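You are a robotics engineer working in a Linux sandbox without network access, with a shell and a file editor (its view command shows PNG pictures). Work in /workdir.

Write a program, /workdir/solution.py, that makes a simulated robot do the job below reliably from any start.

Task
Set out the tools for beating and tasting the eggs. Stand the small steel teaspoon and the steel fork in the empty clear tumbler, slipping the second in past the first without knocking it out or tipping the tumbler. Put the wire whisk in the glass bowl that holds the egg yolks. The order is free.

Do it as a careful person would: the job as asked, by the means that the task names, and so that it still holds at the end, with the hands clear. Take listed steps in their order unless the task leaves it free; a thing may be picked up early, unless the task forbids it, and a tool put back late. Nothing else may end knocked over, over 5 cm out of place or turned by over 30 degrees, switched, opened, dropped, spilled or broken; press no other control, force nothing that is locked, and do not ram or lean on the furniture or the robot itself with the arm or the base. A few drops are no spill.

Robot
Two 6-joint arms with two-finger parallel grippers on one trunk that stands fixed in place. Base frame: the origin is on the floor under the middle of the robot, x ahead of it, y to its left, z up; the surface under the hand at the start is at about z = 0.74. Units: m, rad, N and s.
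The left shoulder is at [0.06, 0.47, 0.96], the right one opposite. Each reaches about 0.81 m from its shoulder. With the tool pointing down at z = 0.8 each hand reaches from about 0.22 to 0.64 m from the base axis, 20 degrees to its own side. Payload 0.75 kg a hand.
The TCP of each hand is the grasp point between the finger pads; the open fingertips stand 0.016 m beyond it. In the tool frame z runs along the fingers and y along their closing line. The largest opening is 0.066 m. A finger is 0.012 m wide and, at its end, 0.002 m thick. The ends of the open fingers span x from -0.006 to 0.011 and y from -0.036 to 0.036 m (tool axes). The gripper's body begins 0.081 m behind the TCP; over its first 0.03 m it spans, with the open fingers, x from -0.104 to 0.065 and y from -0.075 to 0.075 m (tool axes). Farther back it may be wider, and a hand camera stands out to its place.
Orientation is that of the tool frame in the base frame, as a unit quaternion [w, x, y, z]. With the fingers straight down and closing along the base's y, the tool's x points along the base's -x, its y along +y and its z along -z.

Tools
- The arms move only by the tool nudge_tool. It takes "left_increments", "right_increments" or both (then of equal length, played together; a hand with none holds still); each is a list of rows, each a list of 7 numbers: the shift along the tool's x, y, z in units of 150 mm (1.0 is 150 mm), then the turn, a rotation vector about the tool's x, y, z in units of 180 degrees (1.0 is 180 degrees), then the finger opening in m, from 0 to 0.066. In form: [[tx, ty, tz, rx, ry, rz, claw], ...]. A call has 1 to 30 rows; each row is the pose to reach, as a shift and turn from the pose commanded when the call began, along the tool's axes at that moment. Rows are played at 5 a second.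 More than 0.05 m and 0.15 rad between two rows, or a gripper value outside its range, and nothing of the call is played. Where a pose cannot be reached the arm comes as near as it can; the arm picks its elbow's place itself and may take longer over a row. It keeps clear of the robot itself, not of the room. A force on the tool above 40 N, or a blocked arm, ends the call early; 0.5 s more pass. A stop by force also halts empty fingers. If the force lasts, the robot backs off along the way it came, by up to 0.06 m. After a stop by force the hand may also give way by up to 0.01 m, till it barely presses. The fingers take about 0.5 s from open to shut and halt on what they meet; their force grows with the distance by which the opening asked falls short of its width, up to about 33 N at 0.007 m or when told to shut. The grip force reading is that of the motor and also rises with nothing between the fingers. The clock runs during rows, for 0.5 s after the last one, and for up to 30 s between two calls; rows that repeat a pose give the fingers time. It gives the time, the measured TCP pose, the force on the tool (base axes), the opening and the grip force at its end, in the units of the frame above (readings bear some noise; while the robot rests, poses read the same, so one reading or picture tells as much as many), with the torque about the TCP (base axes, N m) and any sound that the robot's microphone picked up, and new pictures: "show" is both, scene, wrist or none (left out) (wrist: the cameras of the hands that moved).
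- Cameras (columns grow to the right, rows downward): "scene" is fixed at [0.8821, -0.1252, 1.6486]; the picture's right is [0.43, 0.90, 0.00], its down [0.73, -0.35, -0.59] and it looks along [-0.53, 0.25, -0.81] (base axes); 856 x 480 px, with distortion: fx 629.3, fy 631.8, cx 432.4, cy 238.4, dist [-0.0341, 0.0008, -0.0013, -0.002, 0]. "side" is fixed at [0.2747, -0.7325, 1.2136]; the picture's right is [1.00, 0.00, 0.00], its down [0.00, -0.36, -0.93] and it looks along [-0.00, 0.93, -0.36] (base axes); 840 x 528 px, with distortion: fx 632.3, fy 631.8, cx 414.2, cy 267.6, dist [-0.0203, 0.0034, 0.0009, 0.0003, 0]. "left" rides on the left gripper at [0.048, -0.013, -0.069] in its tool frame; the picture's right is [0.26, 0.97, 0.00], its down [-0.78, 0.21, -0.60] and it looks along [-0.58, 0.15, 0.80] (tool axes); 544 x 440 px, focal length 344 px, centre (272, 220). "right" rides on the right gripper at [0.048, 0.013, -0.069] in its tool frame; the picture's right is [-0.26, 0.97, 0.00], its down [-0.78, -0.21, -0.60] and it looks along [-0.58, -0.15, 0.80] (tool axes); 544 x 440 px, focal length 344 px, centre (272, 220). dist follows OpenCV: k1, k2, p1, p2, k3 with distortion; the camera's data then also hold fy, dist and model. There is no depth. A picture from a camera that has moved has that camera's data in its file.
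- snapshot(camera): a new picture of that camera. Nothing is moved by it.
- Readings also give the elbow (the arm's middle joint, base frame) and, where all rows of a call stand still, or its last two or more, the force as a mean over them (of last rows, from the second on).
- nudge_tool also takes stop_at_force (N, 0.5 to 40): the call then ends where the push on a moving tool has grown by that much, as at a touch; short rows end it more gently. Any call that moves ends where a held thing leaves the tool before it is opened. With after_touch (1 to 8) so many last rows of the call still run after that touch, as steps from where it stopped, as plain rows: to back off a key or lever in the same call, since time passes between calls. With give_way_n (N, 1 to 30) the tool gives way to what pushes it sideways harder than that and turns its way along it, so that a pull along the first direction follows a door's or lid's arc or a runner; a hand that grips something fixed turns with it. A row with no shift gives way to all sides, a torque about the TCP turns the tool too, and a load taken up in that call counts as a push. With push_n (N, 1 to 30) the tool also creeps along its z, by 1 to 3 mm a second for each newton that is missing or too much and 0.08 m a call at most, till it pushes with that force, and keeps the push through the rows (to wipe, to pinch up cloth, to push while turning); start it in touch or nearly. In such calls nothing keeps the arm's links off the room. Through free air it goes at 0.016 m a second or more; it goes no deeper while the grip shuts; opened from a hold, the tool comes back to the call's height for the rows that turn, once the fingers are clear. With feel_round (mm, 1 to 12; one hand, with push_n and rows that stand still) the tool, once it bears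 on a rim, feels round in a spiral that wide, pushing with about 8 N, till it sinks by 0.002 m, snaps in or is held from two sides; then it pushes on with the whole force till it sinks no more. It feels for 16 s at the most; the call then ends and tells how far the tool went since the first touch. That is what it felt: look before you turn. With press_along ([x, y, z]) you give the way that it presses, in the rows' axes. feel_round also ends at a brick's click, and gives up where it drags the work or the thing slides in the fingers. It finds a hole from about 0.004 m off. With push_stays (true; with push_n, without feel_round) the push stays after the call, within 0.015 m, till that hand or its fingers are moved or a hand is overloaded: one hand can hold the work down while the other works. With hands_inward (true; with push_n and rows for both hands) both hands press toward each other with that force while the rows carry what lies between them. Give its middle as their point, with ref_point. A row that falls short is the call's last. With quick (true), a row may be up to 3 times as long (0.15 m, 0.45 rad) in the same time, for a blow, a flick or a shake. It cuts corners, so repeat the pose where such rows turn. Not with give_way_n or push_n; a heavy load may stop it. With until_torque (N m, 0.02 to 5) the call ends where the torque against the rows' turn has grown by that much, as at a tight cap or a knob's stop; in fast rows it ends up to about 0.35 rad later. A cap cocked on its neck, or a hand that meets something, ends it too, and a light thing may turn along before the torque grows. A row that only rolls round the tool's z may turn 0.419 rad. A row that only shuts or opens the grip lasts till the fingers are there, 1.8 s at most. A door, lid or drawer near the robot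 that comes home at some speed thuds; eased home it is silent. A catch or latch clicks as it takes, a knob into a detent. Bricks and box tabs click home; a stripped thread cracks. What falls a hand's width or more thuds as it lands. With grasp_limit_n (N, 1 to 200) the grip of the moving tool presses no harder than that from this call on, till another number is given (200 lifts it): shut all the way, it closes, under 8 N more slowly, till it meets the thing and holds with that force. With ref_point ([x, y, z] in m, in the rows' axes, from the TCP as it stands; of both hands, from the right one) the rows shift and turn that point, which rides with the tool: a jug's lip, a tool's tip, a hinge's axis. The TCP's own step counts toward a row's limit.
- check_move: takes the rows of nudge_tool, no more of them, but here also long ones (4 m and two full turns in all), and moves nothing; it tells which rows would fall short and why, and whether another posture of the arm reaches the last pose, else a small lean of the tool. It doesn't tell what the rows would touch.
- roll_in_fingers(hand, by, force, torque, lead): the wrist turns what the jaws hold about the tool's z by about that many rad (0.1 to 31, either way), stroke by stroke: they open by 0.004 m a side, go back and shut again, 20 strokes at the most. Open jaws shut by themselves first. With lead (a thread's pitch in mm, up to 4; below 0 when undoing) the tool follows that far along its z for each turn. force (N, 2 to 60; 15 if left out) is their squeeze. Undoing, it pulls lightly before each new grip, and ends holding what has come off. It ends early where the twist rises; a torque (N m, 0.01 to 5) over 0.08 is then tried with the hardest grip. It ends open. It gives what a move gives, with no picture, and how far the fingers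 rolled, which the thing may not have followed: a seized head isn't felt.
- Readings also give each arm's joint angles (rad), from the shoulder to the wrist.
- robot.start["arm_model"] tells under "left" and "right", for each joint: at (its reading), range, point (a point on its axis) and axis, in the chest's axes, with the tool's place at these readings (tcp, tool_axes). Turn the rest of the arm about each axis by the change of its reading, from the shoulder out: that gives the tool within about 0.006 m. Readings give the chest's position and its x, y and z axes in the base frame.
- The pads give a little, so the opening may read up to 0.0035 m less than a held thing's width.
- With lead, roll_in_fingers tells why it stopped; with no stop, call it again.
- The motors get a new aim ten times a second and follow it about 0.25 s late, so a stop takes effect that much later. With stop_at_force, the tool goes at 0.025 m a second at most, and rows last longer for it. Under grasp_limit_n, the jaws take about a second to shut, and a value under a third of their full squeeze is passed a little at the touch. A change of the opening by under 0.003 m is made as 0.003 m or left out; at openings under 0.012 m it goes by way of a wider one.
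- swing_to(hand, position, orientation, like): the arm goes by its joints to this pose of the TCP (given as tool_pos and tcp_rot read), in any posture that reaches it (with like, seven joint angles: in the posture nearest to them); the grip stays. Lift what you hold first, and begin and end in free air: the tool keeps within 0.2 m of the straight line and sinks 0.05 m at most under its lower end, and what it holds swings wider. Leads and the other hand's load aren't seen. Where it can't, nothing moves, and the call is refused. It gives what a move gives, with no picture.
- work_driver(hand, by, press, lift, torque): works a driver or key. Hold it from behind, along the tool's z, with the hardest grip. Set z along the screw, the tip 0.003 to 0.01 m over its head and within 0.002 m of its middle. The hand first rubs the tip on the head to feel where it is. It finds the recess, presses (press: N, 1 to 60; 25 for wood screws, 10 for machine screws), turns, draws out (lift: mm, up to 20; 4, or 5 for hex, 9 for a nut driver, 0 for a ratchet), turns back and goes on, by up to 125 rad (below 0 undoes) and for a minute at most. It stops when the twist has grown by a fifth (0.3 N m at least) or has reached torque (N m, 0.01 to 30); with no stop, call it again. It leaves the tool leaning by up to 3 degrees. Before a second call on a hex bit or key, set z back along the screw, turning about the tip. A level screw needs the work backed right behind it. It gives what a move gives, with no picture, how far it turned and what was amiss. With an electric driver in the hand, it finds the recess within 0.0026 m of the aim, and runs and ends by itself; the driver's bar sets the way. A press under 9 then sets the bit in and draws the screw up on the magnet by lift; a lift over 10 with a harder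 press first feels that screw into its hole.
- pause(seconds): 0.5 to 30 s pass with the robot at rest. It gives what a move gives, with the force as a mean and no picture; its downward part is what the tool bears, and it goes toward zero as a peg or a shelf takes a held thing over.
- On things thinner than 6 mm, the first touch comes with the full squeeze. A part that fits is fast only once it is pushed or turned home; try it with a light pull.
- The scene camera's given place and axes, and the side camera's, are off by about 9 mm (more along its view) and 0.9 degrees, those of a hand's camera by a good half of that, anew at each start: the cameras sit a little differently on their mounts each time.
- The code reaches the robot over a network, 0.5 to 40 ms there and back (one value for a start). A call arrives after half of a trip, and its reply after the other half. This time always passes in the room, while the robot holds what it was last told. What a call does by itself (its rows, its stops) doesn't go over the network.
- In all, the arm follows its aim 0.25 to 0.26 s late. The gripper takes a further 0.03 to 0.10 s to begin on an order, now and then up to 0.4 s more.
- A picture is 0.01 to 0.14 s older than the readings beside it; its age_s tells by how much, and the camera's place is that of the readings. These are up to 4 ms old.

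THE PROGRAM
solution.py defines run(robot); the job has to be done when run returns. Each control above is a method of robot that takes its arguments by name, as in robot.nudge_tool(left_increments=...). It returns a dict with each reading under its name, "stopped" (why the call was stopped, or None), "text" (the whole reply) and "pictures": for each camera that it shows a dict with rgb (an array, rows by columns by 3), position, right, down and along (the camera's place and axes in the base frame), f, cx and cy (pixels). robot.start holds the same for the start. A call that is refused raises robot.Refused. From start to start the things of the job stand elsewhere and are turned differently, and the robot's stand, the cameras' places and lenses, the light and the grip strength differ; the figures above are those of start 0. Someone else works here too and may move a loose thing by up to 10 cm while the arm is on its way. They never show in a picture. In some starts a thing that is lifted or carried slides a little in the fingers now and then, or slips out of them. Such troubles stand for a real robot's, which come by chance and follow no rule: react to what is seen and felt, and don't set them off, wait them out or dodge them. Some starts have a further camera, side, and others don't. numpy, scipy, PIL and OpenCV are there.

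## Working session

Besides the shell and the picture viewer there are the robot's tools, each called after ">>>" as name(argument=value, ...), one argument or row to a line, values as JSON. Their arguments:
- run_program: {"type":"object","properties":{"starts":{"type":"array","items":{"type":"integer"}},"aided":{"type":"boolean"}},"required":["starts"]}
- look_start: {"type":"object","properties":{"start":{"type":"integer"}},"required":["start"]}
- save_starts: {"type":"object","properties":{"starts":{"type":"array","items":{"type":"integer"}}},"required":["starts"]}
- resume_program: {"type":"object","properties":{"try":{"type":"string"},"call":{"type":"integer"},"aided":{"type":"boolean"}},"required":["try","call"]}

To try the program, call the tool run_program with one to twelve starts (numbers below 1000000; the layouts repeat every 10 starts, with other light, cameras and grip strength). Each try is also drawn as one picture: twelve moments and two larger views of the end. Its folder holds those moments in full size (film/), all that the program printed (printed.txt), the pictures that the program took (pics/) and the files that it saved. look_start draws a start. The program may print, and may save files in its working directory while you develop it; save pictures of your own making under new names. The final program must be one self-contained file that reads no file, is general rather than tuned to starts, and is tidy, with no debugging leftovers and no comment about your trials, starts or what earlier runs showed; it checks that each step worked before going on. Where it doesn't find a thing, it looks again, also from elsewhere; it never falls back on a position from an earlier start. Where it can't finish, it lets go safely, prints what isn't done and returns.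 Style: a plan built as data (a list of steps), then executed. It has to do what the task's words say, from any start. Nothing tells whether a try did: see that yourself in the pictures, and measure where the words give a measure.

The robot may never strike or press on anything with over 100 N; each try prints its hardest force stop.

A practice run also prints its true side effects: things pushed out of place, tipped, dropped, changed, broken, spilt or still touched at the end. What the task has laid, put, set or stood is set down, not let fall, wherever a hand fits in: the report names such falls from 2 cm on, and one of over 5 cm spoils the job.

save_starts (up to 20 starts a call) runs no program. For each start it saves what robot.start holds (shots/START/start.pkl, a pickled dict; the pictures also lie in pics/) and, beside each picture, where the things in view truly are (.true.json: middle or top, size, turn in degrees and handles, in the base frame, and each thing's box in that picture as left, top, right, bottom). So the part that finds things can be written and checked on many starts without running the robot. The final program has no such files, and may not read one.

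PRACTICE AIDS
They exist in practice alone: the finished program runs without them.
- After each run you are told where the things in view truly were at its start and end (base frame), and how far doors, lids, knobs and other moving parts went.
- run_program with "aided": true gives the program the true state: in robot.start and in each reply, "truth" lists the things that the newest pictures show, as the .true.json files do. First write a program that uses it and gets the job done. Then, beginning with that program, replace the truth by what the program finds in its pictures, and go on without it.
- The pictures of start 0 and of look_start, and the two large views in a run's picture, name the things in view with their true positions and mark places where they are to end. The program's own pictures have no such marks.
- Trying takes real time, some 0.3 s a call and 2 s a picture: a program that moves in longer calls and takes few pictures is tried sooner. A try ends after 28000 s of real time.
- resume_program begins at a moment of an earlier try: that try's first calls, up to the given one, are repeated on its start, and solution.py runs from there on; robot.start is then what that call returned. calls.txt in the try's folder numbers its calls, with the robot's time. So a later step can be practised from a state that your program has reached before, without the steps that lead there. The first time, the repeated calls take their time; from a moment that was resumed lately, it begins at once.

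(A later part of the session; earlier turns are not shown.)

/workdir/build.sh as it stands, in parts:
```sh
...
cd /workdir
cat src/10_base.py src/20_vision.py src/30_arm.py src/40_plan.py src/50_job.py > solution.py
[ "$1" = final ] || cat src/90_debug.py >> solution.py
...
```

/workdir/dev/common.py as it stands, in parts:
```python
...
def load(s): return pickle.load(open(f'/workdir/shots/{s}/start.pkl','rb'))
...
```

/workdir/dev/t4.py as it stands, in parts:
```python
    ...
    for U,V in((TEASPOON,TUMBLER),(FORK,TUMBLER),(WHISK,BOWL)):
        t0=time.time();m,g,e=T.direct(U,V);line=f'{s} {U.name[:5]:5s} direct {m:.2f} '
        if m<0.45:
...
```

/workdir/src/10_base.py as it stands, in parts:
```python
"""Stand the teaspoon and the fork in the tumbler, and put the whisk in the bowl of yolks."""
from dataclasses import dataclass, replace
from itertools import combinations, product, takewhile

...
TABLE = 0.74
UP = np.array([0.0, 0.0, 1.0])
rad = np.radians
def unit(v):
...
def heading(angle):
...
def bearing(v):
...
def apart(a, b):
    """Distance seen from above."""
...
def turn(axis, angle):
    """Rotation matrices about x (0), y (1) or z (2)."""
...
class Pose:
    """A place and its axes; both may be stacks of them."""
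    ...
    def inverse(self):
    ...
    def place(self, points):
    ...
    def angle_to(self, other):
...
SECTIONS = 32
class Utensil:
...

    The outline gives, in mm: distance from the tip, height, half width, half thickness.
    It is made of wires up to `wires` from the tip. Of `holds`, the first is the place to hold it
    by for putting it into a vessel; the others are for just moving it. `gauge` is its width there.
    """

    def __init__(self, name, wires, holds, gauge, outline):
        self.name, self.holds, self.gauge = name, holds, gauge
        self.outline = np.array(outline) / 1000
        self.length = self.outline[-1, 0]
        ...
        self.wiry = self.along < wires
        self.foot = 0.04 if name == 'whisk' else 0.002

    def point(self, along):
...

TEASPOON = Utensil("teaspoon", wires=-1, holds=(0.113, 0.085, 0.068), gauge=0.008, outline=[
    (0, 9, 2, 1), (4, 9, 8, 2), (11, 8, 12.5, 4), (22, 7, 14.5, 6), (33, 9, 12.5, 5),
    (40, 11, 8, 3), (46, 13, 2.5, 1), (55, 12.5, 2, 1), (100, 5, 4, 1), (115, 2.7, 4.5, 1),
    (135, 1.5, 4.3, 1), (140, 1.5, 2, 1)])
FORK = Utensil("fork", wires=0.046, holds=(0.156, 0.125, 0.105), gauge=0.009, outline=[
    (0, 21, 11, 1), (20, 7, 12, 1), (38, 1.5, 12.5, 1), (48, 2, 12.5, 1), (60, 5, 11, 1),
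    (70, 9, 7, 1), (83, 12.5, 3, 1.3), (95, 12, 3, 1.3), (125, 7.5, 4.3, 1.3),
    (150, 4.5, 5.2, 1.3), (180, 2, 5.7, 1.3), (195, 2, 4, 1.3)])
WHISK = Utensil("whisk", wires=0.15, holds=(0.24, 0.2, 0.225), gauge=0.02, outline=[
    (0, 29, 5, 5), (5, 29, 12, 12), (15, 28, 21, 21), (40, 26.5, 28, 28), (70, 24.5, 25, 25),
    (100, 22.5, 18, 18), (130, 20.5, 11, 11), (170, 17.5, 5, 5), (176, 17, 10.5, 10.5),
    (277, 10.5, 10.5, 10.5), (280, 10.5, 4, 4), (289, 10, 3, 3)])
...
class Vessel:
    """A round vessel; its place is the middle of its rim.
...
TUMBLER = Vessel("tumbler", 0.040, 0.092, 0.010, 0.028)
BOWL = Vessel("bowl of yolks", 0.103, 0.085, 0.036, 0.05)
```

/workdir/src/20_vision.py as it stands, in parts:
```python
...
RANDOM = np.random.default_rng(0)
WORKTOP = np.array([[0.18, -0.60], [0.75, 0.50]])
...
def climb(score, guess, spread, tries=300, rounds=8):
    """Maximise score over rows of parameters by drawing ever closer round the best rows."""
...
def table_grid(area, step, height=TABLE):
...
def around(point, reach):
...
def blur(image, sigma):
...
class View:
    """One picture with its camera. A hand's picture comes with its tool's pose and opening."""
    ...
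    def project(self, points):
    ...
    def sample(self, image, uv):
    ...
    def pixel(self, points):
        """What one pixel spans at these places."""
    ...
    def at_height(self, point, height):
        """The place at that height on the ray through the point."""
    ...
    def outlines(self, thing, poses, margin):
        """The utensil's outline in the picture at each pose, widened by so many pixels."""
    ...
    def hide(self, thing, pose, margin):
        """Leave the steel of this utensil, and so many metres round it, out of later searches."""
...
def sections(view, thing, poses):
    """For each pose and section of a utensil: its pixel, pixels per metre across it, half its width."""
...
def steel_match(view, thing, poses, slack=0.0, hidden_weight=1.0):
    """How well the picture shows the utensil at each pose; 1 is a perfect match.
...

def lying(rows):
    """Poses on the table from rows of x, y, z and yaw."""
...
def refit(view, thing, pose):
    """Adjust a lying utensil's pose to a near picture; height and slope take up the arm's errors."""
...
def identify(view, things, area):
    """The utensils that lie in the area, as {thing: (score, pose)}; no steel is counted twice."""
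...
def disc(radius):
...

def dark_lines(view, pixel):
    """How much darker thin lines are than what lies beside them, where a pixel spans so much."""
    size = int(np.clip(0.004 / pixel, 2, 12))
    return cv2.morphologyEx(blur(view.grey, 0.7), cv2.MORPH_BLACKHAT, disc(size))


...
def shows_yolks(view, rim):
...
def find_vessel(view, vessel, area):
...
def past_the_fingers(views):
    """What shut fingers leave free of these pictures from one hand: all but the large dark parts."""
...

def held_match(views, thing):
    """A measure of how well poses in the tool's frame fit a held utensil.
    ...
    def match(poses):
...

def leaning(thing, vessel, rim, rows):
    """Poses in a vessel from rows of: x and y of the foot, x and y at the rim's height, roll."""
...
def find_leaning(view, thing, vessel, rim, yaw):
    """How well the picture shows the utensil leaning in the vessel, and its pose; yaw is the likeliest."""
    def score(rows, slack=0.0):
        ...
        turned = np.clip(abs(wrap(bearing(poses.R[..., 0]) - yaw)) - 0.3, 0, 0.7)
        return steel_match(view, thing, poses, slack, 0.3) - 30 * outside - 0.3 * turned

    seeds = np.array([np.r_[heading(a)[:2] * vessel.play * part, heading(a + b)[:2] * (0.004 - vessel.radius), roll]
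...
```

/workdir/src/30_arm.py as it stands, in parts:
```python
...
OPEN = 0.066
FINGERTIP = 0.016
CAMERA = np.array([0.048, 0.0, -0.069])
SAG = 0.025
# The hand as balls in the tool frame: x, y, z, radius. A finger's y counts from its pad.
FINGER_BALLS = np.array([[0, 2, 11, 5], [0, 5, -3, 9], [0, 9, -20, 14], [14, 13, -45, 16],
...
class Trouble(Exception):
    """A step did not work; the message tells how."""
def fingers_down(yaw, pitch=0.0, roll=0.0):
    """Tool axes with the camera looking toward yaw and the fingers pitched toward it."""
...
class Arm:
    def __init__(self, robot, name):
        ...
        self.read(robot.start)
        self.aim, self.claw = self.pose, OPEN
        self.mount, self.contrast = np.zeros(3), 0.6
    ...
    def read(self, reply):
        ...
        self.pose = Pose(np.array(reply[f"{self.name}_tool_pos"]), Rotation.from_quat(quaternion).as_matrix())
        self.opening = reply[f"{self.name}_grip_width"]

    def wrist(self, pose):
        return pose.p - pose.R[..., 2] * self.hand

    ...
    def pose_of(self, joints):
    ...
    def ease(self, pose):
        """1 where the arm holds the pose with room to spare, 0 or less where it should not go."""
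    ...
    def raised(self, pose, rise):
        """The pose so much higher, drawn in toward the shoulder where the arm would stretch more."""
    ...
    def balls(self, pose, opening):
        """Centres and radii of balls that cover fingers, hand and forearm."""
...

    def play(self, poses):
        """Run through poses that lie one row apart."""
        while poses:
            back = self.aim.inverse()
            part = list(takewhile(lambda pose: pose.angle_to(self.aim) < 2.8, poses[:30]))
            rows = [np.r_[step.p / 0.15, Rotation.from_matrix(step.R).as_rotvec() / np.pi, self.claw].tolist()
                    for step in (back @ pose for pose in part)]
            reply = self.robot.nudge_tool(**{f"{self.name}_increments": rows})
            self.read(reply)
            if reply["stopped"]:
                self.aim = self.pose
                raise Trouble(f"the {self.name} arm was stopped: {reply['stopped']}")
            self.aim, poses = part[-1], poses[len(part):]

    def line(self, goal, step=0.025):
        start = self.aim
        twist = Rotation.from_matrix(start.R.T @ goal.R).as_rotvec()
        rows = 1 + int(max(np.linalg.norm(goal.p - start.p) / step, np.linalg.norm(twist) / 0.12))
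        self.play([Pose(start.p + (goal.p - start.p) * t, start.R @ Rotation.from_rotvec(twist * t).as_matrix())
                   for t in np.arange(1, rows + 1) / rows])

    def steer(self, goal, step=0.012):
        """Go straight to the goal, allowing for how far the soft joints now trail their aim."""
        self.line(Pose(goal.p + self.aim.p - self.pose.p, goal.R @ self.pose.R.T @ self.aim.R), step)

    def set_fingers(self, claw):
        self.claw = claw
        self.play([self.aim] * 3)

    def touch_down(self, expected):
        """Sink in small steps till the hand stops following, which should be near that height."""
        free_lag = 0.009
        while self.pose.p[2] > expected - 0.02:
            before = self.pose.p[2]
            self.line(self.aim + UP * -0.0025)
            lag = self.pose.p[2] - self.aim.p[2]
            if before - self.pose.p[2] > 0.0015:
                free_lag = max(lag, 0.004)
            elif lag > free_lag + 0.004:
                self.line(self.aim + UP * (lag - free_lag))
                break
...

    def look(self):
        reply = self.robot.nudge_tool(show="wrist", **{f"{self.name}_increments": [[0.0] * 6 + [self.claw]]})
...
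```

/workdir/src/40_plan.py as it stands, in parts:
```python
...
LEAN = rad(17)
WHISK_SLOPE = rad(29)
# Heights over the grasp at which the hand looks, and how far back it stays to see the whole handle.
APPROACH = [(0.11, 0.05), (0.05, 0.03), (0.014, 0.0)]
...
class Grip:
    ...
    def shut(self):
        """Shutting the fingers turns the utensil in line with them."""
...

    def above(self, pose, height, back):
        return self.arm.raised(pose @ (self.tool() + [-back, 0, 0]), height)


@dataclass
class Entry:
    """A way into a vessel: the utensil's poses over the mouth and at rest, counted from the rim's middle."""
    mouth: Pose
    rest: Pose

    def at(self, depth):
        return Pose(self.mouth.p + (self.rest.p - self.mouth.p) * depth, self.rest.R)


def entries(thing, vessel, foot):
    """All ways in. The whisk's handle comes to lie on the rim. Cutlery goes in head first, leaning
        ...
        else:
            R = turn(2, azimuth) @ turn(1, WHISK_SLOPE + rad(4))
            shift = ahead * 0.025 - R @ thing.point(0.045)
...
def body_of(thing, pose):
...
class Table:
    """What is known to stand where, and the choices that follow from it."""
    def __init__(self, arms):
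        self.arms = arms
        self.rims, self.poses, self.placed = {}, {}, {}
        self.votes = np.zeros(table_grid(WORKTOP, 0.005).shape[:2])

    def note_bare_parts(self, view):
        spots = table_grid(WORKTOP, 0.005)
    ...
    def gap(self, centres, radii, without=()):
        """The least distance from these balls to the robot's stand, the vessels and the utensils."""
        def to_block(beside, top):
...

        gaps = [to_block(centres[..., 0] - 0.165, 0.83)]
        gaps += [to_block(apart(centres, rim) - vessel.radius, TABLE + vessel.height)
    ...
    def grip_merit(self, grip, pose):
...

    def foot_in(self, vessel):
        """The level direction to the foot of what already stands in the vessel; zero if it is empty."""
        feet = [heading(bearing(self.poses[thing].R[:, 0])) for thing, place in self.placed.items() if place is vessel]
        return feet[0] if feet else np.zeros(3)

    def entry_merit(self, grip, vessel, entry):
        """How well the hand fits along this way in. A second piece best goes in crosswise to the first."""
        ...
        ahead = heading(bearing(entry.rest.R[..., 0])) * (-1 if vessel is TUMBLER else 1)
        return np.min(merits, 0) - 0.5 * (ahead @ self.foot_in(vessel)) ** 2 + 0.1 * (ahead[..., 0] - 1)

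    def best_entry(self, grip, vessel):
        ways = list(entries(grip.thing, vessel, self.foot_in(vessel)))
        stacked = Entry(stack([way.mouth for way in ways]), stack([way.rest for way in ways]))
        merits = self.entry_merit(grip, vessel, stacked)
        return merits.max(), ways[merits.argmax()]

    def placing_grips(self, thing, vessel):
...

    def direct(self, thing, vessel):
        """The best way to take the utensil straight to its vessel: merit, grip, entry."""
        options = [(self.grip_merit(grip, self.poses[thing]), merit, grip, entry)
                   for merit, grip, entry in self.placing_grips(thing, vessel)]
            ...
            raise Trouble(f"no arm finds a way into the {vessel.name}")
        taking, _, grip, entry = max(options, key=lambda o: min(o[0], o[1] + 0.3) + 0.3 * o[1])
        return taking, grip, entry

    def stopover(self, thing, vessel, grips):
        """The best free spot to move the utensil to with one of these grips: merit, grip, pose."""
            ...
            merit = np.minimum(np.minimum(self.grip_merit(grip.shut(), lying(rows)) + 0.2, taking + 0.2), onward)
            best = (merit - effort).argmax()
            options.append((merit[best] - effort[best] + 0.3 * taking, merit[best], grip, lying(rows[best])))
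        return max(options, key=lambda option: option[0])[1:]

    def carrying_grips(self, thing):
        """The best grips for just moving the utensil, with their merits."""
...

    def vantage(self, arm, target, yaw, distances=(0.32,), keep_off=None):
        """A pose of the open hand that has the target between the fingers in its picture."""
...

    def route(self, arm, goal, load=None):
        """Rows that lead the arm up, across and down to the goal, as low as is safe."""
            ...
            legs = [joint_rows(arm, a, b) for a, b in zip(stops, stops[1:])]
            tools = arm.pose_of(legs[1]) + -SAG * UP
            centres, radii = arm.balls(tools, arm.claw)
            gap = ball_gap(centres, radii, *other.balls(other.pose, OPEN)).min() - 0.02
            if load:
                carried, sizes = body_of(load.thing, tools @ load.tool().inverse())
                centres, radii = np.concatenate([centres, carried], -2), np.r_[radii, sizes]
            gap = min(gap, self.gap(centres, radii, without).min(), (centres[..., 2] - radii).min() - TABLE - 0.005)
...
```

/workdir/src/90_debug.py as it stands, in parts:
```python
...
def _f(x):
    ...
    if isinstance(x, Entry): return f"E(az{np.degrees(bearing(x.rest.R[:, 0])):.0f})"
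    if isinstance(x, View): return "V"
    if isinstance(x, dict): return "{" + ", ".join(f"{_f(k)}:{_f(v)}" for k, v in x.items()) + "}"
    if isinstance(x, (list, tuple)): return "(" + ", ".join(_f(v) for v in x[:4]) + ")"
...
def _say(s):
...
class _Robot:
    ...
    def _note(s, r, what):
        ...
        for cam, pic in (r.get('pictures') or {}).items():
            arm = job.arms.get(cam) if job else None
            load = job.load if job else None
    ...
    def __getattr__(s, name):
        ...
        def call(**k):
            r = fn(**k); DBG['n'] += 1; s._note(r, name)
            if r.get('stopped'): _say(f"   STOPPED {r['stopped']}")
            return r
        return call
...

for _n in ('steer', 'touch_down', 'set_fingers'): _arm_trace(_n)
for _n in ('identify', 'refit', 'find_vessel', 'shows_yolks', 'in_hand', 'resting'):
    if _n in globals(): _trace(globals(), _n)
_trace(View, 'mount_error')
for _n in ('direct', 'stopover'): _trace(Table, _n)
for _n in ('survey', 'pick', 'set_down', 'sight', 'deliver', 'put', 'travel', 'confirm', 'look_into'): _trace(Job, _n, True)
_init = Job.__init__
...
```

```bash
cd /workdir; cp -r src dev/src_v1; python3 - <<'E'
def sub(f,pairs):
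    s=open(f).read()
    for a,b in pairs:
        assert a in s,(f,a[:60])
        s=s.replace(a,b)
    open(f,'w').write(s)

sub('src/10_base.py',[
('''from dataclasses import dataclass, replace
''','''from collections import Counter
from contextlib import suppress
from dataclasses import dataclass, replace
'''),
('''    It is made of wires up to `wires` from the tip. Of `holds`, the first is the place to hold it
    by for putting it into a vessel; the others are for just moving it. `gauge` is its width there.
''','''    Counted from the tip, it is made of wires up to `wires` and stands on `foot` in a vessel.
    Of `holds`, the first is the place to hold it by for putting it into a vessel; the others
    are for just moving it. `gauge` is its width there.
'''),
('''    def __init__(self, name, wires, holds, gauge, outline):
        self.name, self.holds, self.gauge = name, holds, gauge
''','''    def __init__(self, name, wires, foot, holds, gauge, outline):
        self.name, self.foot, self.holds, self.gauge = name, foot, holds, gauge
'''),
("        self.foot = 0.04 if name == 'whisk' else 0.002\n",""),
('wires=-1, holds','wires=-1, foot=0.002, holds'),('wires=0.046, holds=(0.156','wires=0.046, foot=0.002, holds=(0.159'),('wires=0.15, holds','wires=0.15, foot=0.04, holds'),
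('BOWL = Vessel("bowl of yolks", 0.103, 0.085, 0.036, 0.05)\n','BOWL = Vessel("bowl of yolks", 0.103, 0.085, 0.036, 0.05)\nUTENSILS, VESSELS = (TEASPOON, FORK, WHISK), (TUMBLER, BOWL)\n'),
])

s=open('src/20_vision.py').read()
a=s.index('def held_match');b=s.index('def leaning(')
s=s[:a]+'''def find_held(views, thing, pose):
    """Adjust a held utensil's pose for how it has slid and swivelled between the pads.

    Only what is held stays put between two pictures that the hand takes from different places.
    """
    light = [blur(np.exp(view.grey - np.percentile(view.grey, 92)), 1) for view in views]
    first, last = (np.array(np.gradient(image)) for image in light)
    agree = (first * last).sum(0) - 0.5 * ((first - last) ** 2).sum(0)
    edges = np.clip(np.sqrt(np.maximum(agree, 0)) / 0.012 - 0.3, 0, 1)
    changed = np.clip(abs(light[0] - light[1]) / 0.06 - 0.5, 0, 1)
    dark = np.maximum(*light) < 0.25
    weight = np.float32(np.maximum(edges, 0.12 * dark) - 0.12 - 0.3 * changed) * past_the_fingers(views)
    view = views[-1]
    pads = view.tool @ Pose(np.array([0, 0, 0.012]), np.eye(3))

    def poses(rows):
        swivel = Pose(np.zeros(3), turn(1, rows[..., 3]) @ turn(2, rows[..., 4]))
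        return pads @ swivel @ pads.inverse() @ pose @ Pose(rows[..., :3], np.eye(3))

    def covered(outline):
        inside = cv2.fillPoly(np.zeros(weight.shape, np.uint8), [outline], 1)
        return cv2.mean(weight, inside)[0] * cv2.countNonZero(inside) / 2000

    def score(rows):
        doubt = ((rows * [15, 80, 60, 0.5, 5]) ** 2).sum(1)
        return [covered(outline) for outline in view.outlines(thing, poses(rows), 2)] - doubt

    seeds = [(slid, 0, 0, swivel, 0) for slid in np.linspace(-0.015, 0.02, 8) for swivel in rad(np.arange(-9, 36, 3))]
    row, _ = climb(score, seeds, [0.003, 0.001, 0.001, 0.03, 0.015])
    return poses(row)


def rim_past_fingers(views, rim):
    """The tumbler's rim near that place, and how sure that is, from the arc beside a held utensil.

    The last of two pictures counts; lines that are in both belong to the hand.
    """
    free, view = past_the_fingers(views), views[-1]
    before, line = (np.clip(dark_lines(v, v.pixel(rim)) / 0.3, 0, 1) for v in views)
    line = np.clip(line - before, 0, 1) * free
    ring = heading(np.linspace(0, 2 * np.pi, 96, endpoint=False)) * (TUMBLER.radius - 0.0015)

    def along(image, rims):
        return view.sample(image, view.project(rims[..., None, :] + ring))

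    def score(image, rims):
        return along(image, rims).mean(1) - 30 * (((rims - rim) * [1, 1, 3]) ** 2).sum(1)

    rough, fine = (blur(line, sigma) - blur(line, 12) for sigma in (2.5, 1.5))
    spots = table_grid(around(rim, 0.025), 0.001, rim[2]).reshape(-1, 3)
    found, _ = climb(lambda rims: score(fine, rims), spots[np.argsort(-score(rough, spots))[:12]], [0.001] * 3)
    hits = (along(cv2.dilate(line, disc(2)), found) > 0.4).sum()
    return found, (hits + 2) / (along(free, np.array([rim, found])).sum(1).max() + 4)


'''+s[b:]
s=s.replace('''def lying(rows):''','''def handle_match(view, thing, poses, slack=0.0):
    """How well the picture shows both edges of a thick handle at each pose; 1 is a perfect match."""
    middle, step, half = (part[:, :SECTIONS][:, ~thing.wiry[:SECTIONS]] for part in sections(view, thing, poses))
    offsets = np.array([[side * (half + out) for side in (-1, 1)] for out in (-0.0015 - slack, 0.0015 + slack)])
    uv = middle + offsets[..., None] * step
    inside, outside = view.sample(view.grey, uv)
    cue = np.clip(abs(inside - outside) / 0.2, 0, 1) * view.sample(view.clear, uv[1])
    return cue.min(0).mean(1)


def lying(rows):''')
s=s.replace('''        return steel_match(view, thing, poses, slack, 0.3) - 30 * outside - 0.3 * turned
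''','''        match = handle_match(view, thing, poses, slack) if thing is WHISK else steel_match(view, thing, poses, slack, 0.3)
        return match - 30 * outside - 0.3 * turned
''')
s=s.replace('''    size = int(np.clip(0.004 / pixel, 2, 12))
    line = cv2.morphologyEx(blur(view.grey, 0.7), cv2.MORPH_BLACKHAT, disc(size)) * view.clear
''','''    size = line_size(pixel)
    line = dark_lines(view, pixel) * view.clear
''').replace('''def dark_lines(view, pixel):
    """How much darker thin lines are than what lies beside them, where a pixel spans so much."""
    size = int(np.clip(0.004 / pixel, 2, 12))
    return cv2.morphologyEx(blur(view.grey, 0.7), cv2.MORPH_BLACKHAT, disc(size))
''','''def line_size(pixel):
    return int(np.clip(0.004 / pixel, 2, 12))


def dark_lines(view, pixel):
    """How much darker thin lines are than what lies beside them, where a pixel spans so much."""
    return cv2.morphologyEx(blur(view.grey, 0.7), cv2.MORPH_BLACKHAT, disc(line_size(pixel)))
''')
open('src/20_vision.py','w').write(s)

s=open('src/30_arm.py').read()
a=s.index('    def play(self');b=s.index('    def look(self)')
s=s[:a]+'''    def play(self, poses):
        """Run through poses that lie one row apart."""
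        while poses:
            back = self.aim.inverse()
            part = list(takewhile(lambda pose: pose.angle_to(self.aim) < 2.8, poses[:30]))
            rows = [np.r_[step.p / 0.15, Rotation.from_matrix(step.R).as_rotvec() / np.pi, self.claw].tolist()
                    for step in (back @ pose for pose in part)]
            reply = self.robot.nudge_tool(**{f"{self.name}_increments": rows})
            self.read(reply)
            if reply["stopped"] or "out of reach" in reply["text"]:
                self.aim, self.adrift = self.pose, True
                raise Trouble(f"the {self.name} arm was stopped: {reply['stopped'] or 'out of reach'}")
            self.aim, poses = part[-1], poses[len(part):]

    def fix_aim(self):
        """Give the arm its pose outright, since a call that ends early leaves its aim unknown."""
        with suppress(self.robot.Refused):
            here = self.pose
            self.read(self.robot.swing_to(
                hand=self.name, position=(here.p + UP * SAG).tolist(), like=self.angles,
                orientation=np.roll(Rotation.from_matrix(here.R).as_quat(), 1).tolist()))
            self.aim, self.adrift = here, False

    def line(self, goal, step=0.025):
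        start = self.aim
        twist = Rotation.from_matrix(start.R.T @ goal.R).as_rotvec()
        rows = 1 + int(max(np.linalg.norm(goal.p - start.p) / step, np.linalg.norm(twist) / 0.12))
        self.play([Pose(start.p + (goal.p - start.p) * t, start.R @ Rotation.from_rotvec(twist * t).as_matrix())
                   for t in np.arange(1, rows + 1) / rows])

    def steer(self, goal, step=0.012):
        """Go straight to the goal, allowing for how far the soft joints now trail their aim."""
        self.line(Pose(goal.p + self.aim.p - self.pose.p, goal.R @ self.pose.R.T @ self.aim.R), step)

    def lift(self, rise):
        self.line(self.raised(self.aim, rise), 0.015)

    def set_fingers(self, claw):
        self.claw = claw
        self.play([self.aim] * 3)

    def lag(self):
        """How far the hand stands over its aim; it grows when something holds the hand up."""
        return self.pose.p[2] - self.aim.p[2]

    def stop_pressing(self):
        self.line(self.aim + UP * (self.lag() - 0.004))

    def touch_down(self, expected):
        """Sink in small steps till the hand stops following, which should be near that height."""
        free_lag, free_push = 0.009, max(self.push, 7)
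        while self.pose.p[2] > expected - 0.02:
            before = self.pose.p[2]
            self.line(self.aim + UP * -0.0025)
            if before - self.pose.p[2] > 0.0015:
                free_lag, free_push = max(self.lag(), 0.004), max(self.push, 5)
            elif self.lag() > free_lag + 0.004 or self.push > free_push + 5:
                self.stop_pressing()
                break
        if abs(self.pose.p[2] - expected) > 0.02:
            raise Trouble(f"the {self.name} hand did not meet the table where it should")

'''+s[b:]
open('src/30_arm.py','w').write(s)
sub('src/30_arm.py',[
("SAG = 0.025\n","# The hand rests so far under what it is told, and on its way it may trail so much lower yet.\nSAG, TRAIL = 0.009, 0.025\n"),
("self.aim, self.claw = self.pose, OPEN","self.aim, self.claw, self.adrift = self.pose, OPEN, True"),
('''        self.opening = reply[f"{self.name}_grip_width"]
''','''        self.opening = reply[f"{self.name}_grip_width"]
        self.angles = reply[f"{self.name}_joint angles"]
        self.push = reply[f"{self.name}_ft_force"][2]
'''),
])

sub('src/40_plan.py',[
("WHISK_SLOPE = rad(29)\n","WHISK_SLOPE = rad(28)\nDROOP = rad(15)\n"),
("turn(1, WHISK_SLOPE + rad(4))","turn(1, WHISK_SLOPE)"),
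('''    def above(self, pose, height, back):
        return self.arm.raised(pose @ (self.tool() + [-back, 0, 0]), height)
''','''    def above(self, pose, height, back):
        return self.arm.raised(pose @ (self.tool() + [-back, 0, 0]), height)

    def held_at(self, pose):
        """The grip that the hand, as it stands, has on the utensil at that pose."""
        tool = pose.inverse() @ self.arm.pose
        fingers = tool.R[:, 2]
        return replace(self.shut(), along=self.thing.length / 2 - tool.p[0] - fingers[0] * FINGERTIP,
                       pitch=np.arctan2(fingers[0], -fingers[2]))

    def holds(self):
        return 0.4 * self.thing.gauge < self.arm.opening < self.thing.gauge + 0.008
'''),
('''        self.rims, self.poses, self.placed = {}, {}, {}
''','''        self.rims, self.poses, self.placed = {}, {}, {}
        self.whim = 0.0
'''),
('''    def note_bare_parts(self, view):''','''    def note(self, thing, pose):
        """Keep where a vessel stands or a utensil lies."""
        if thing in VESSELS:
            self.rims[thing] = pose.p
        else:
            self.poses[thing] = pose + UP * (TABLE - pose.p[2])
            self.placed.pop(thing, None)

    def inside(self, vessel):
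        """What has been brought to the vessel, the latest first."""
        return [thing for thing, place in self.placed.items() if place is vessel][::-1]

    def choose(self, merits):
        """The number of the best option. After a failure, chance has a say, so as not to repeat it."""
        merits = np.asarray(merits)
        return (merits + self.whim * RANDOM.random(len(merits)) * (merits > 0.3)).argmax()

    def note_bare_parts(self, view):'''),
("to_block(centres[..., 0] - 0.165, 0.83)","to_block(centres[..., 0] - 0.18, 0.85)"),
('''    def foot_in(self, vessel):
        """The level direction to the foot of what already stands in the vessel; zero if it is empty."""
        feet = [heading(bearing(self.poses[thing].R[:, 0])) for thing, place in self.placed.items() if place is vessel]
        return feet[0] if feet else np.zeros(3)
''','''    def foot_in(self, vessel, but):
        """The level direction to the foot of another utensil in the vessel; zero if there is none."""
        feet = [heading(bearing(self.poses[thing].R[:, 0])) for thing in self.inside(vessel) if thing is not but]
        return feet[0] if feet else np.zeros(3)
'''),
("(ahead @ self.foot_in(vessel)) ** 2","(ahead @ self.foot_in(vessel, grip.thing)) ** 2"),
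("entries(grip.thing, vessel, self.foot_in(vessel))","entries(grip.thing, vessel, self.foot_in(vessel, grip.thing))"),
("        return merits.max(), ways[merits.argmax()]\n","        best = self.choose(merits)\n        return merits[best], ways[best]\n"),
('''        taking, _, grip, entry = max(options, key=lambda o: min(o[0], o[1] + 0.3) + 0.3 * o[1])
        return taking, grip, entry
''','''        merits = [min(taking, entering + 0.3) + 0.3 * entering for taking, entering, _, _ in options]
        taking, _, grip, entry = options[self.choose(merits)]
        return taking, grip, entry
'''),
("            best = (merit - effort).argmax()\n","            best = self.choose(merit - effort)\n"),
("        return max(options, key=lambda option: option[0])[1:]\n","        return options[self.choose([option[0] for option in options])][1:]\n"),
("arm.pose_of(legs[1]) + -SAG * UP","arm.pose_of(legs[1]) + -TRAIL * UP"),
('''            if load:
                carried, sizes = body_of(load.thing, tools @ load.tool().inverse())
''','''            for grip in (load, replace(load, pitch=load.pitch + DROOP)) if load else ():
                carried, sizes = body_of(grip.thing, tools @ grip.tool().inverse())
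'''),
])
s=open('src/40_plan.py').read()
a=s.index('    def vantage(');b=s.index('    def route(')
s=s[:a]+'''    def vantage(self, arm, target):
        """A pose of the open hand that has the target lengthwise between the fingers in its picture, with its merit."""
        end, swerve, pitch = (a.ravel() for a in np.meshgrid(
            [0, np.pi], rad(np.arange(-75, 76, 15)), rad([-20, -10, 0, 10, 20, 30])))
        R = fingers_down(bearing(target.R[:, 0]) + end + swerve, pitch)
        tools = Pose(target.p + (R @ unit(CAMERA)) * 0.3, R)
        merits = np.minimum(arm.ease(tools), self.gap(*arm.balls(tools, OPEN)) / 0.07)
        merits = np.where(merits > 0.3, 1 + merits - 0.3 * abs(swerve) - 0.3 * abs(pitch), -1)
        best = self.choose(merits - 0.05 * tools.angle_to(arm.aim))
        return merits[best], Pose(tools.p[best], R[best])

'''+s[b:]
open('src/40_plan.py','w').write(s)
E
cat > src/50_job.py <<'E'

# ---------------------------------------------------------------- doing it

PARKING = np.array([0.30, 0.52, 1.08])
# Places that cover the table between them, in the order in which they are looked at.
LOOKOUTS = [lying(np.array([x, y, TABLE, np.pi / 2])) for x, y in [
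    (0.36, -0.04), (0.35, -0.26), (0.36, 0.12), (0.30, -0.42), (0.46, -0.16),
    (0.29, -0.10), (0.46, -0.38), (0.50, 0.26), (0.32, 0.30), (0.54, 0.04)]]
# The match that leaves no doubt; a little less will do in a look aimed at the thing.
SURE = {TEASPOON: 0.88, FORK: 0.88, WHISK: 0.8, TUMBLER: 0.8, BOWL: 0.7}
SEEN_LEANING = {TEASPOON: 0.58, FORK: 0.66, WHISK: 0.6}


class Job:
    def __init__(self, robot):
        self.robot = robot
        self.arms = [Arm(robot, name) for name in ("right", "left")]
        self.table = Table(self.arms)
        self.load = self.bowl_before = None
        self.sought, self.missing = set(UTENSILS + VESSELS), set()

    def done(self, thing):
        return thing in self.table.placed and thing not in self.sought | self.missing

    def loose(self):
        return [thing for thing in UTENSILS if not self.done(thing)]

    # -------- getting about

    def travel(self, arm, goal):
        arm.play(self.table.route(arm, goal, self.load))

    def parked(self, arm):
        return apart(arm.aim.p, PARKING * [1, arm.side, 1]) < 0.05

    def park(self, arm):
        if not self.parked(arm):
            self.travel(arm, Pose(PARKING * [1, arm.side, 1], fingers_down(0.0)))

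    def take_turn(self, arm, goal):
        """Move the other arm out of the way, then this one to the goal with its hand open."""
        for other in self.arms:
            if other is not arm:
                self.park(other)
        arm.claw = OPEN
        self.travel(arm, goal)

    # -------- finding things

    def from_afar(self, vessels):
        """Those of the vessels that the fixed camera shows clearly, with the rough places of their rims."""
        view, rims = View(self.robot.snapshot(camera="scene")["pictures"]["scene"]), {}
        self.table.note_bare_parts(view)
        for vessel in vessels:
            rim, score = find_vessel(view, vessel, WORKTOP)
            if score >= SURE[vessel]:
                rims[vessel] = view.at_height(rim, TABLE + vessel.height)
        return rims

    def look_into(self, view, vessel, rim):
        """Strike off the utensils that the picture shows in the vessel."""
        table = self.table
        for thing in table.inside(vessel):
            score, pose = find_leaning(view, thing, vessel, rim, bearing(table.poses[thing].R[:, 0]))
            if score >= SEEN_LEANING[thing]:
                table.poses[thing] = pose + (table.rims[vessel] - rim)
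                self.sought.discard(thing)
                self.missing.discard(thing)
                view.hide(thing, pose, 0.003)

    def lying_in(self, view, area):
        for thing in filter(self.done, UTENSILS):
            view.hide(thing, self.table.poses[thing], 0.025)
        return identify(view, self.loose(), area) if self.loose() else {}

    def study(self, view):
        """What a hand's picture shows, as {thing: (score, pose)}."""
        self.table.note_bare_parts(view)
        found = {}
        for vessel in VESSELS:
            if self.sought & {vessel, *self.table.inside(vessel)}:
                rim, score = find_vessel(view, vessel, WORKTOP)
                if score > 0.55:
                    found[vessel] = score, Pose(view.at_height(rim, TABLE + vessel.height), LOOKOUTS[0].R)
                    self.look_into(view, vessel, rim)
        return found | self.lying_in(view, WORKTOP)

    def look_at(self, target):
        """Study the place with the hand that gets at it best."""
        options = [(*self.table.vantage(arm, target), arm) for arm in self.arms]
        merit, vantage, arm = max(options, key=lambda option: option[0] - 0.2 * self.parked(option[2]))
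        if merit < 0:
            return {}
        self.take_turn(arm, vantage)
        return self.study(arm.look())

    def survey(self):
        """Look where the things sought were last, then all over; a doubtful find gets a look of its own."""
        table = self.table
        table.rims |= self.from_afar(self.sought & set(VESSELS))
        last = table.poses | {vessel: Pose(rim, LOOKOUTS[0].R) for vessel, rim in table.rims.items()}
        queue = [*last.items(), *((None, lookout) for lookout in LOOKOUTS)]
        doubtful = []
        while queue and self.sought:
            wanted, target = queue.pop(0)
            if wanted and wanted not in self.sought:
                continue
            for thing, (score, pose) in self.look_at(target).items():
                aimed_at = thing is wanted and apart(pose.p, target.p) < 0.05
                if score >= SURE[thing] - 0.13 * aimed_at:
                    table.note(thing, pose)
                    self.sought.discard(thing)
                    self.missing.discard(thing)
                elif not any(thing is other and apart(pose.p, place) < 0.03 for other, place in doubtful):
                    doubtful.append((thing, pose.p))
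                    queue.insert(0, (thing, pose))
        self.missing |= self.sought
        self.sought = set()

    # -------- steps

    def follow(self, arm, thing, pose):
        score, pose = refit(arm.look(), thing, pose)
        if score < 0.6:
            raise Trouble(f"the {thing.name} is no longer there")
        return pose

    def check_load(self):
        if not self.load.holds():
            raise Trouble(f"the {self.load.thing.name} is not in the {self.load.arm.name} hand")

    def let_go(self):
        self.check_load()
        self.load.arm.set_fingers(self.load.opening)
        self.load = None

    def pick(self, grip):
        """Take the utensil off the table, looking at it again at each height."""
        arm, thing, table = grip.arm, grip.thing, self.table
        self.take_turn(arm, grip.above(table.poses[thing], *APPROACH[0]))
        found = self.lying_in(arm.look(), around(table.poses[thing].p, 0.17))
        if thing not in found:
            raise Trouble(f"the {thing.name} is no longer there")
        pose = found[thing][1]
        table.note(thing, pose)
        if table.grip_merit(grip, table.poses[thing]) < 0.05:
            raise Trouble(f"the {thing.name} does not lie as expected")
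        if apart(arm.aim.p, grip.above(pose, *APPROACH[0]).p) > 0.03:
            self.travel(arm, grip.above(table.poses[thing], *APPROACH[0]))
        for stage in APPROACH[1:]:
            arm.steer(grip.above(pose, *stage))
            pose = self.follow(arm, thing, pose)
            arm.claw = grip.opening
        goal = grip.above(pose, *APPROACH[-1])
        for _ in range(3):
            if apart(arm.pose.p, goal.p) > 0.003:
                arm.steer(goal + UP * (arm.pose.p[2] - goal.p[2]))
        arm.touch_down(TABLE + grip.tool().p[2])
        pose = self.follow(arm, thing, pose)
        if abs((pose.inverse() @ arm.pose).place(UP[None] * FINGERTIP)[0, 1]) > 0.009:
            raise Trouble(f"the {thing.name} is not between the fingers")
        self.load = grip.held_at(pose)
        arm.set_fingers(0.0)
        self.check_load()
        arm.lift(0.07)
        self.check_load()

    def set_down(self, pose):
        grip, arm = self.load, self.load.arm
        tool = pose @ grip.tool()
        self.travel(arm, arm.raised(tool, 0.06))
        self.check_load()
        self.table.note(grip.thing, pose)
        arm.steer(tool + UP * 0.018)
        arm.touch_down(tool.p[2])
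        self.let_go()
        arm.lift(0.08)

    def sight(self, grip, vessel, entry):
        """See the vessel with the empty hand from where it will work, so that the arm's errors cancel."""
        arm, table = grip.arm, self.table
        goal = backed_off(arm, (entry.rest + table.rims[vessel]) @ grip.shut().tool(), vessel)
        self.take_turn(arm, arm.raised(goal, 0.04))
        arm.steer(goal)
        view = arm.look()
        rim, score = find_vessel(view, vessel, around(table.rims[vessel], 0.06))
        if score < 0.55 or (vessel is BOWL and not shows_yolks(view, rim)):
            raise Trouble(f"the {vessel.name} is no longer there")
        expected = table.entry_merit(grip, vessel, entry)
        table.rims[vessel] = rim
        self.look_into(view, vessel, rim)
        if table.entry_merit(grip, vessel, entry) < min(expected - 0.3, 0.2):
            raise Trouble(f"the way into the {vessel.name} is not as expected")
        if vessel is BOWL:
            self.bowl_before = self.from_afar([BOWL]).get(BOWL)

    def tool_at(self, vessel, entry, depth):
        return (entry.at(depth) + self.table.rims[vessel]) @ self.load.tool()

    def check_vessel(self, vessel, views, least):
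        """The vessel's rim, made sure of again while the hand holds something over it."""
        rim = self.table.rims[vessel]
        if vessel is TUMBLER:
            rim, score = rim_past_fingers(views, rim)
            moved = score < least
        else:
            now = self.from_afar([BOWL]).get(BOWL)
            moved = now is not None and self.bowl_before is not None and apart(now, self.bowl_before) > 0.025
        if moved:
            raise Trouble(f"the {vessel.name} is no longer there")
        return rim

    def bring(self, vessel, entry):
        """Carry the utensil over the vessel's mouth and line it up as it now sits in the fingers."""
        arm, thing, table = self.load.arm, self.load.thing, self.table
        table.placed[thing], table.poses[thing] = vessel, entry.rest + table.rims[vessel]
        self.travel(arm, arm.raised(self.tool_at(vessel, entry, 0), 0.045))
        views = [arm.look()]
        arm.steer(self.tool_at(vessel, entry, 0))
        views.append(arm.look())
        self.check_load()
        table.rims[vessel] = self.check_vessel(vessel, views, 0.65)
        if vessel is TUMBLER:
            self.load = self.load.held_at(find_held(views, thing, arm.pose @ self.load.tool().inverse()))
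        if table.entry_merit(self.load, vessel, entry) < -0.5:
            raise Trouble(f"the {thing.name} sits badly in the fingers")
        for _ in range(2):
            if apart(arm.pose.p, self.tool_at(vessel, entry, 0).p) > 0.004:
                arm.steer(self.tool_at(vessel, entry, 0))

    def lower(self, vessel, entry):
        """Ease the utensil down to the vessel's floor; if that fails, draw it straight out again."""
        arm, thing = self.load.arm, self.load.thing
        try:
            views = [arm.look()]
            for depth in (0.2, 0.4, 0.6, 0.8, 1, 1):
                arm.steer(self.tool_at(vessel, entry, depth), 0.008)
                self.check_load()
                if arm.lag() > 0.016:
                    break
            arm.stop_pressing()
            if arm.pose.p[2] > self.tool_at(vessel, entry, 1).p[2] + 0.02:
                raise Trouble(f"something holds the {thing.name} up")
            self.check_vessel(vessel, views + [arm.look()], 0.4)
        except Trouble:
            arm.line(arm.aim + UP * (self.tool_at(vessel, entry, 0).p[2] + 0.03 - arm.aim.p[2]), 0.012)
            raise

    def release(self, vessel):
        """Let go, back off and see that the vessel holds all that it should."""
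        arm, table = self.load.arm, self.table
        self.let_go()
        self.sought |= set(table.inside(vessel))
        arm.steer(backed_off(arm, arm.pose, vessel))
        arm.set_fingers(OPEN)
        view = arm.look()
        rim, score = find_vessel(view, vessel, around(table.rims[vessel], 0.04))
        if score > 0.55:
            self.look_into(view, vessel, rim)
        if self.sought:
            raise Trouble(f"it is not clear what the {vessel.name} holds")

    # -------- planning and mending

    def plan(self, thing, vessel):
        """The steps that bring the utensil into the vessel, by way of a handier spot if need be."""
        table = self.table
        if self.missing & {thing, vessel}:
            raise Trouble(f"the {thing.name} or the {vessel.name} is nowhere to be seen")
        steps = []
        merit, grip, entry = table.direct(thing, vessel, table.poses[thing])
        if merit < 0.45:
            better, carrying, spot = table.stopover(thing, vessel, table.carrying_grips(thing))
            if better > merit:
                steps = [(self.pick, carrying), (self.set_down, spot)]
                merit, grip, entry = table.direct(thing, vessel, spot)
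                merit = min(merit, better)
        if merit < 0.1:
            raise Trouble(f"no hand gets at the {thing.name}")
        return steps + [(self.sight, grip, vessel, entry), (self.pick, grip), (self.bring, vessel, entry),
                        (self.lower, vessel, entry), (self.release, vessel)]

    def free_hands(self):
        """Lift both hands off the table, and lay down what one of them still holds."""
        if self.load and not self.load.holds():
            self.load.arm.set_fingers(self.load.opening)
            self.load = None
        for arm in self.arms:
            if arm.pose.p[2] < TABLE + 0.06:
                arm.lift(0.09)
            if arm.adrift:
                arm.fix_aim()
        if self.load:
            thing = self.load.thing
            self.table.rims |= self.from_afar(self.sought & set(VESSELS))
            self.set_down(self.table.stopover(thing, dict(GOALS)[thing], [(1.0, self.load)])[2])

    def attempt(self, thing, vessel):
        self.free_hands()
        self.sought |= self.missing & {thing, vessel}
        if self.sought:
            self.survey()
        if not self.done(thing):
            for step, *arguments in self.plan(thing, vessel):
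                step(*arguments)

    def finish(self):
        for _ in range(3):
            with suppress(Trouble, self.robot.Refused):
                self.free_hands()
                for arm in self.arms:
                    self.park(arm)
                return


GOALS = [(TEASPOON, TUMBLER), (FORK, TUMBLER), (WHISK, BOWL)]
ATTEMPTS = 8


def run(robot):
    job, failures = Job(robot), Counter()
    while todo := [goal for goal in GOALS if not job.done(goal[0]) and failures[goal] < ATTEMPTS]:
        goal = min(todo, key=lambda goal: failures[goal] // 3)
        job.table.whim = min(0.1 * failures[goal], 0.4)
        try:
            job.attempt(*goal)
        except (Trouble, robot.Refused) as trouble:
            print(f"{goal[0].name}: {trouble}")
            failures[goal] += 1
            job.sought |= set(goal)
    job.finish()
    for thing, vessel in GOALS:
        if not job.done(thing):
            print(f"Not done: the {thing.name} was not seen in the {vessel.name}.")
E
python3 - <<'E'
def sub(f,pairs):
    s=open(f).read()
    for a,b in pairs:
        assert a in s,(f,a[:60])
        s=s.replace(a,b)
    open(f,'w').write(s)
sub('/workdir/src/40_plan.py',[('''    def direct(self, thing, vessel):
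        """The best way to take the utensil straight to its vessel: merit, grip, entry."""
        options = [(self.grip_merit(grip, self.poses[thing]), merit, grip, entry)''','''    def direct(self, thing, vessel, pose):
        """The best way to take the utensil from that pose straight to its vessel: merit, grip, entry."""
        options = [(self.grip_merit(grip, pose), merit, grip, entry)''')])
sub('/workdir/dev/t4.py',[("T.direct(U,V)","T.direct(U,V,T.poses[U])")])
sub('/workdir/src/90_debug.py',[("arm = job.arms.get(cam) if job else None","arm = {a.name: a for a in job.arms}.get(cam) if job else None"),
("('identify', 'refit', 'find_vessel', 'shows_yolks', 'in_hand', 'resting')","('identify', 'refit', 'find_vessel', 'shows_yolks', 'rim_past_fingers', 'find_leaning')"),
("('survey', 'pick', 'set_down', 'sight', 'deliver', 'put', 'travel', 'confirm', 'look_into')","('survey', 'look_at', 'pick', 'set_down', 'sight', 'bring', 'lower', 'release', 'attempt', 'travel')"),
("_trace(View, 'mount_error')","_trace(View, 'mount_error'); _trace(Grip, 'held_at')"),
("('steer', 'touch_down', 'set_fingers')","('steer', 'touch_down', 'set_fingers', 'fix_aim')"),
("            if r.get('stopped'): _say(f\"   STOPPED {r['stopped']}\")","            if r.get('stopped'): _say(f\"   STOPPED {r['stopped']}\")\n            if 'out of reach' in r.get('text', ''): _say('   SHORT ' + [l for l in r['text'].splitlines() if 'out of reach' in l][0][:200])"),
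("    if isinstance(x, View): return \"V\"","    if isinstance(x, View): return \"V\"\n    if isinstance(x, set): return '{' + ','.join(_f(v) for v in x) + '}'"),
])
E
./build.sh; python3 dev/t4.py; cat dev/fake.py
```

```text
1430 solution.py
0 teasp direct 1.00  right s=0.113 a=12 r=0 k=0 az 20 off 0.000 em 0.99 0.1s
0 fork  direct 0.90  right s=0.159 a=-8 r=0 k=0 az 100 off -0.006 em 0.87 0.1s
0 whisk direct -2.23 -> relay 1.00 right s=0.2 a=0 r=0 k=0 to [ 0.355 -0.15 ] -75 direct 1.00  left s=0.24 a=12 r=0 k=0 az 0 off 0.000 em 1.00 2.0s
1 teasp direct 1.00  right s=0.113 a=12 r=0 k=0 az 0 off 0.000 em 1.00 0.1s
1 fork  direct 0.95  right s=0.159 a=2 r=0 k=0 az 80 off -0.006 em 0.90 0.1s
1 whisk direct -3.78 -> relay 0.94 right s=0.2 a=12 r=0 k=0 to [ 0.33 -0.2 ] -75 direct 0.94  left s=0.24 a=22 r=0 k=0 az 0 off 0.000 em 1.00 2.0s
2 teasp direct 0.12 -> relay 0.97 right s=0.068 a=0 r=0 k=12 to [ 0.43 -0.1 ] 105 direct 1.00  right s=0.113 a=12 r=0 k=0 az 30 off 0.000 em 0.99 2.9s
2 fork  direct 0.95  right s=0.159 a=12 r=0 k=0 az 110 off -0.006 em 0.85 0.1s
2 whisk direct -2.43 -> relay 0.89 right s=0.2 a=12 r=0 k=0 to [ 0.355 -0.225] -75 direct 0.89  left s=0.24 a=32 r=0 k=0 az 0 off 0.000 em 1.00 1.6s
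3 teasp direct 0.64  right s=0.113 a=2 r=0 k=0 az 90 off 0.000 em 0.87 0.1s
3 fork  direct 0.90  right s=0.159 a=-8 r=0 k=0 az 120 off -0.003 em 0.47 0.1s
3 whisk direct -6.68 -> relay 1.00 right s=0.2 a=-12 r=0 k=0 to [ 0.355 -0.15 ] -75 direct 1.00  left s=0.24 a=12 r=0 k=0 az 0 off 0.000 em 1.00 2.1s
4 teasp direct -0.90 -> relay 0.73 left s=0.068 a=0 r=0 k=0 to [0.28  0.025] -105 direct 0.89  left s=0.113 a=32 r=0 k=0 az 0 off 0.000 em 1.00 2.9s
4 fork  direct 0.76  right s=0.159 a=-8 r=0 k=-10 az 80 off -0.006 em 0.90 0.1s
4 whisk direct -3.27 -> relay 0.94 right s=0.2 a=-12 r=0 k=0 to [ 0.33 -0.2 ] -75 direct 0.94  left s=0.24 a=22 r=0 k=0 az 0 off 0.000 em 1.00 1.8s
5 teasp direct 1.00  right s=0.113 a=12 r=0 k=0 az 90 off 0.000 em 0.90 0.1s
5 fork  direct 0.95  right s=0.159 a=2 r=0 k=0 az 30 off 0.005 em 0.86 0.1s
5 whisk direct -2.86 -> relay 0.94 right s=0.2 a=0 r=0 k=0 to [ 0.355 -0.175] -60 direct 0.94  left s=0.24 a=22 r=0 k=0 az 0 off 0.000 em 1.00 1.7s
6 teasp direct -0.10 -> relay 0.95 right s=0.085 a=0 r=-12 k=0 to [ 0.355 -0.05 ] 165 direct 0.95  right s=0.113 a=2 r=0 k=0 az 40 off -0.000 em 0.94 2.4s
6 fork  direct 1.00  right s=0.159 a=12 r=0 k=0 az 100 off -0.005 em 0.76 0.1s
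6 whisk direct -2.86 -> relay 0.94 right s=0.2 a=0 r=0 k=0 to [ 0.405 -0.125] -30 direct 0.94  left s=0.24 a=22 r=0 k=0 az 0 off 0.000 em 1.00 1.4s
7 teasp direct 0.94  left s=0.113 a=22 r=0 k=0 az -90 off 0.000 em 0.90 0.1s
7 fork  direct 0.95  right s=0.159 a=2 r=0 k=0 az 50 off -0.004 em 0.63 0.1s
7 whisk direct -2.86 -> relay 0.91 right s=0.2 a=-25 r=0 k=0 to [ 0.455 -0.1  ] -90 direct 0.91  left s=0.24 a=22 r=0 k=0 az 0 off 0.000 em 1.00 2.1s
8 teasp direct -0.05 -> relay 0.99 right s=0.068 a=12 r=-12 k=0 to [ 0.355 -0.225] 120 direct 1.00  right s=0.113 a=12 r=0 k=0 az 10 off 0.000 em 1.00 3.2s
8 fork  direct 1.00  right s=0.159 a=12 r=0 k=0 az 90 off -0.006 em 0.88 0.1s
8 whisk direct -13.15 -> relay 0.94 right s=0.2 a=12 r=0 k=0 to [ 0.405 -0.175] -60 direct 0.94  left s=0.24 a=22 r=0 k=0 az 0 off 0.000 em 1.00 1.8s
9 teasp direct 0.07 -> relay 1.00 right s=0.068 a=12 r=0 k=0 to [ 0.355 -0.05 ] 120 direct 1.00  right s=0.113 a=12 r=0 k=0 az 10 off 0.000 em 1.00 3.0s
9 fork  direct 0.69  right s=0.159 a=-8 r=0 k=0 az 90 off -0.006 em 0.88 0.1s
9 whisk direct -2.44 -> relay 0.98 right s=0.2 a=12 r=0 k=0 to [ 0.38 -0.15] -60 direct 0.98  left s=0.24 a=12 r=0 k=0 az 0 off 0.000 em 1.00 1.8s
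# dry run: kinematic fake robot, canned pictures; catches python errors in planning code
import sys,types;sys.path.insert(0,'dev')
from common import load,truth
exec(''.join(open('src/'+f).read() for f in('10_base.py','20_vision.py','30_arm.py','40_plan.py','50_job.py')))
np.set_printoptions(precision=3,suppress=True,linewidth=170)
for s in range(10):
    st=load(s);th=truth(s);rb=types.SimpleNamespace(start=st);J=Job(rb);T=J.table
    T.rims={TUMBLER:np.r_[th['tumbler']['centre'][:2],0.832],BOWL:np.r_[th['glass bowl']['centre'][:2],0.825]}
    def play(self,poses):
        last=self.aim
        for p in poses:
            assert np.linalg.norm(p.p-last.p)<0.05 and p.angle_to(last)<0.15,(p.p,last.p,p.angle_to(last));last=p
        self.aim=self.pose=last;print('   ',self.name,len(poses),'rows to',last.p,'zmax',max([p.p[2] for p in poses]+[0]).__round__(3),'ease',min([self.ease(p) for p in poses]+[1]).__round__(2)) if s<2 else 0
    Arm.play=play
    for name,x,y in LOOKOUTS:
        arm=J.arms[name];v=T.vantage(arm,np.array([x,y,TABLE]),-arm.side*np.pi/2)
        if s<2 or v is None: print(s,name,x,y,v and (v.p,np.degrees(bearing(-v.R[:,0])).round(),v.R[:,2]))
        if v: J.take_turn(arm,v)
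```

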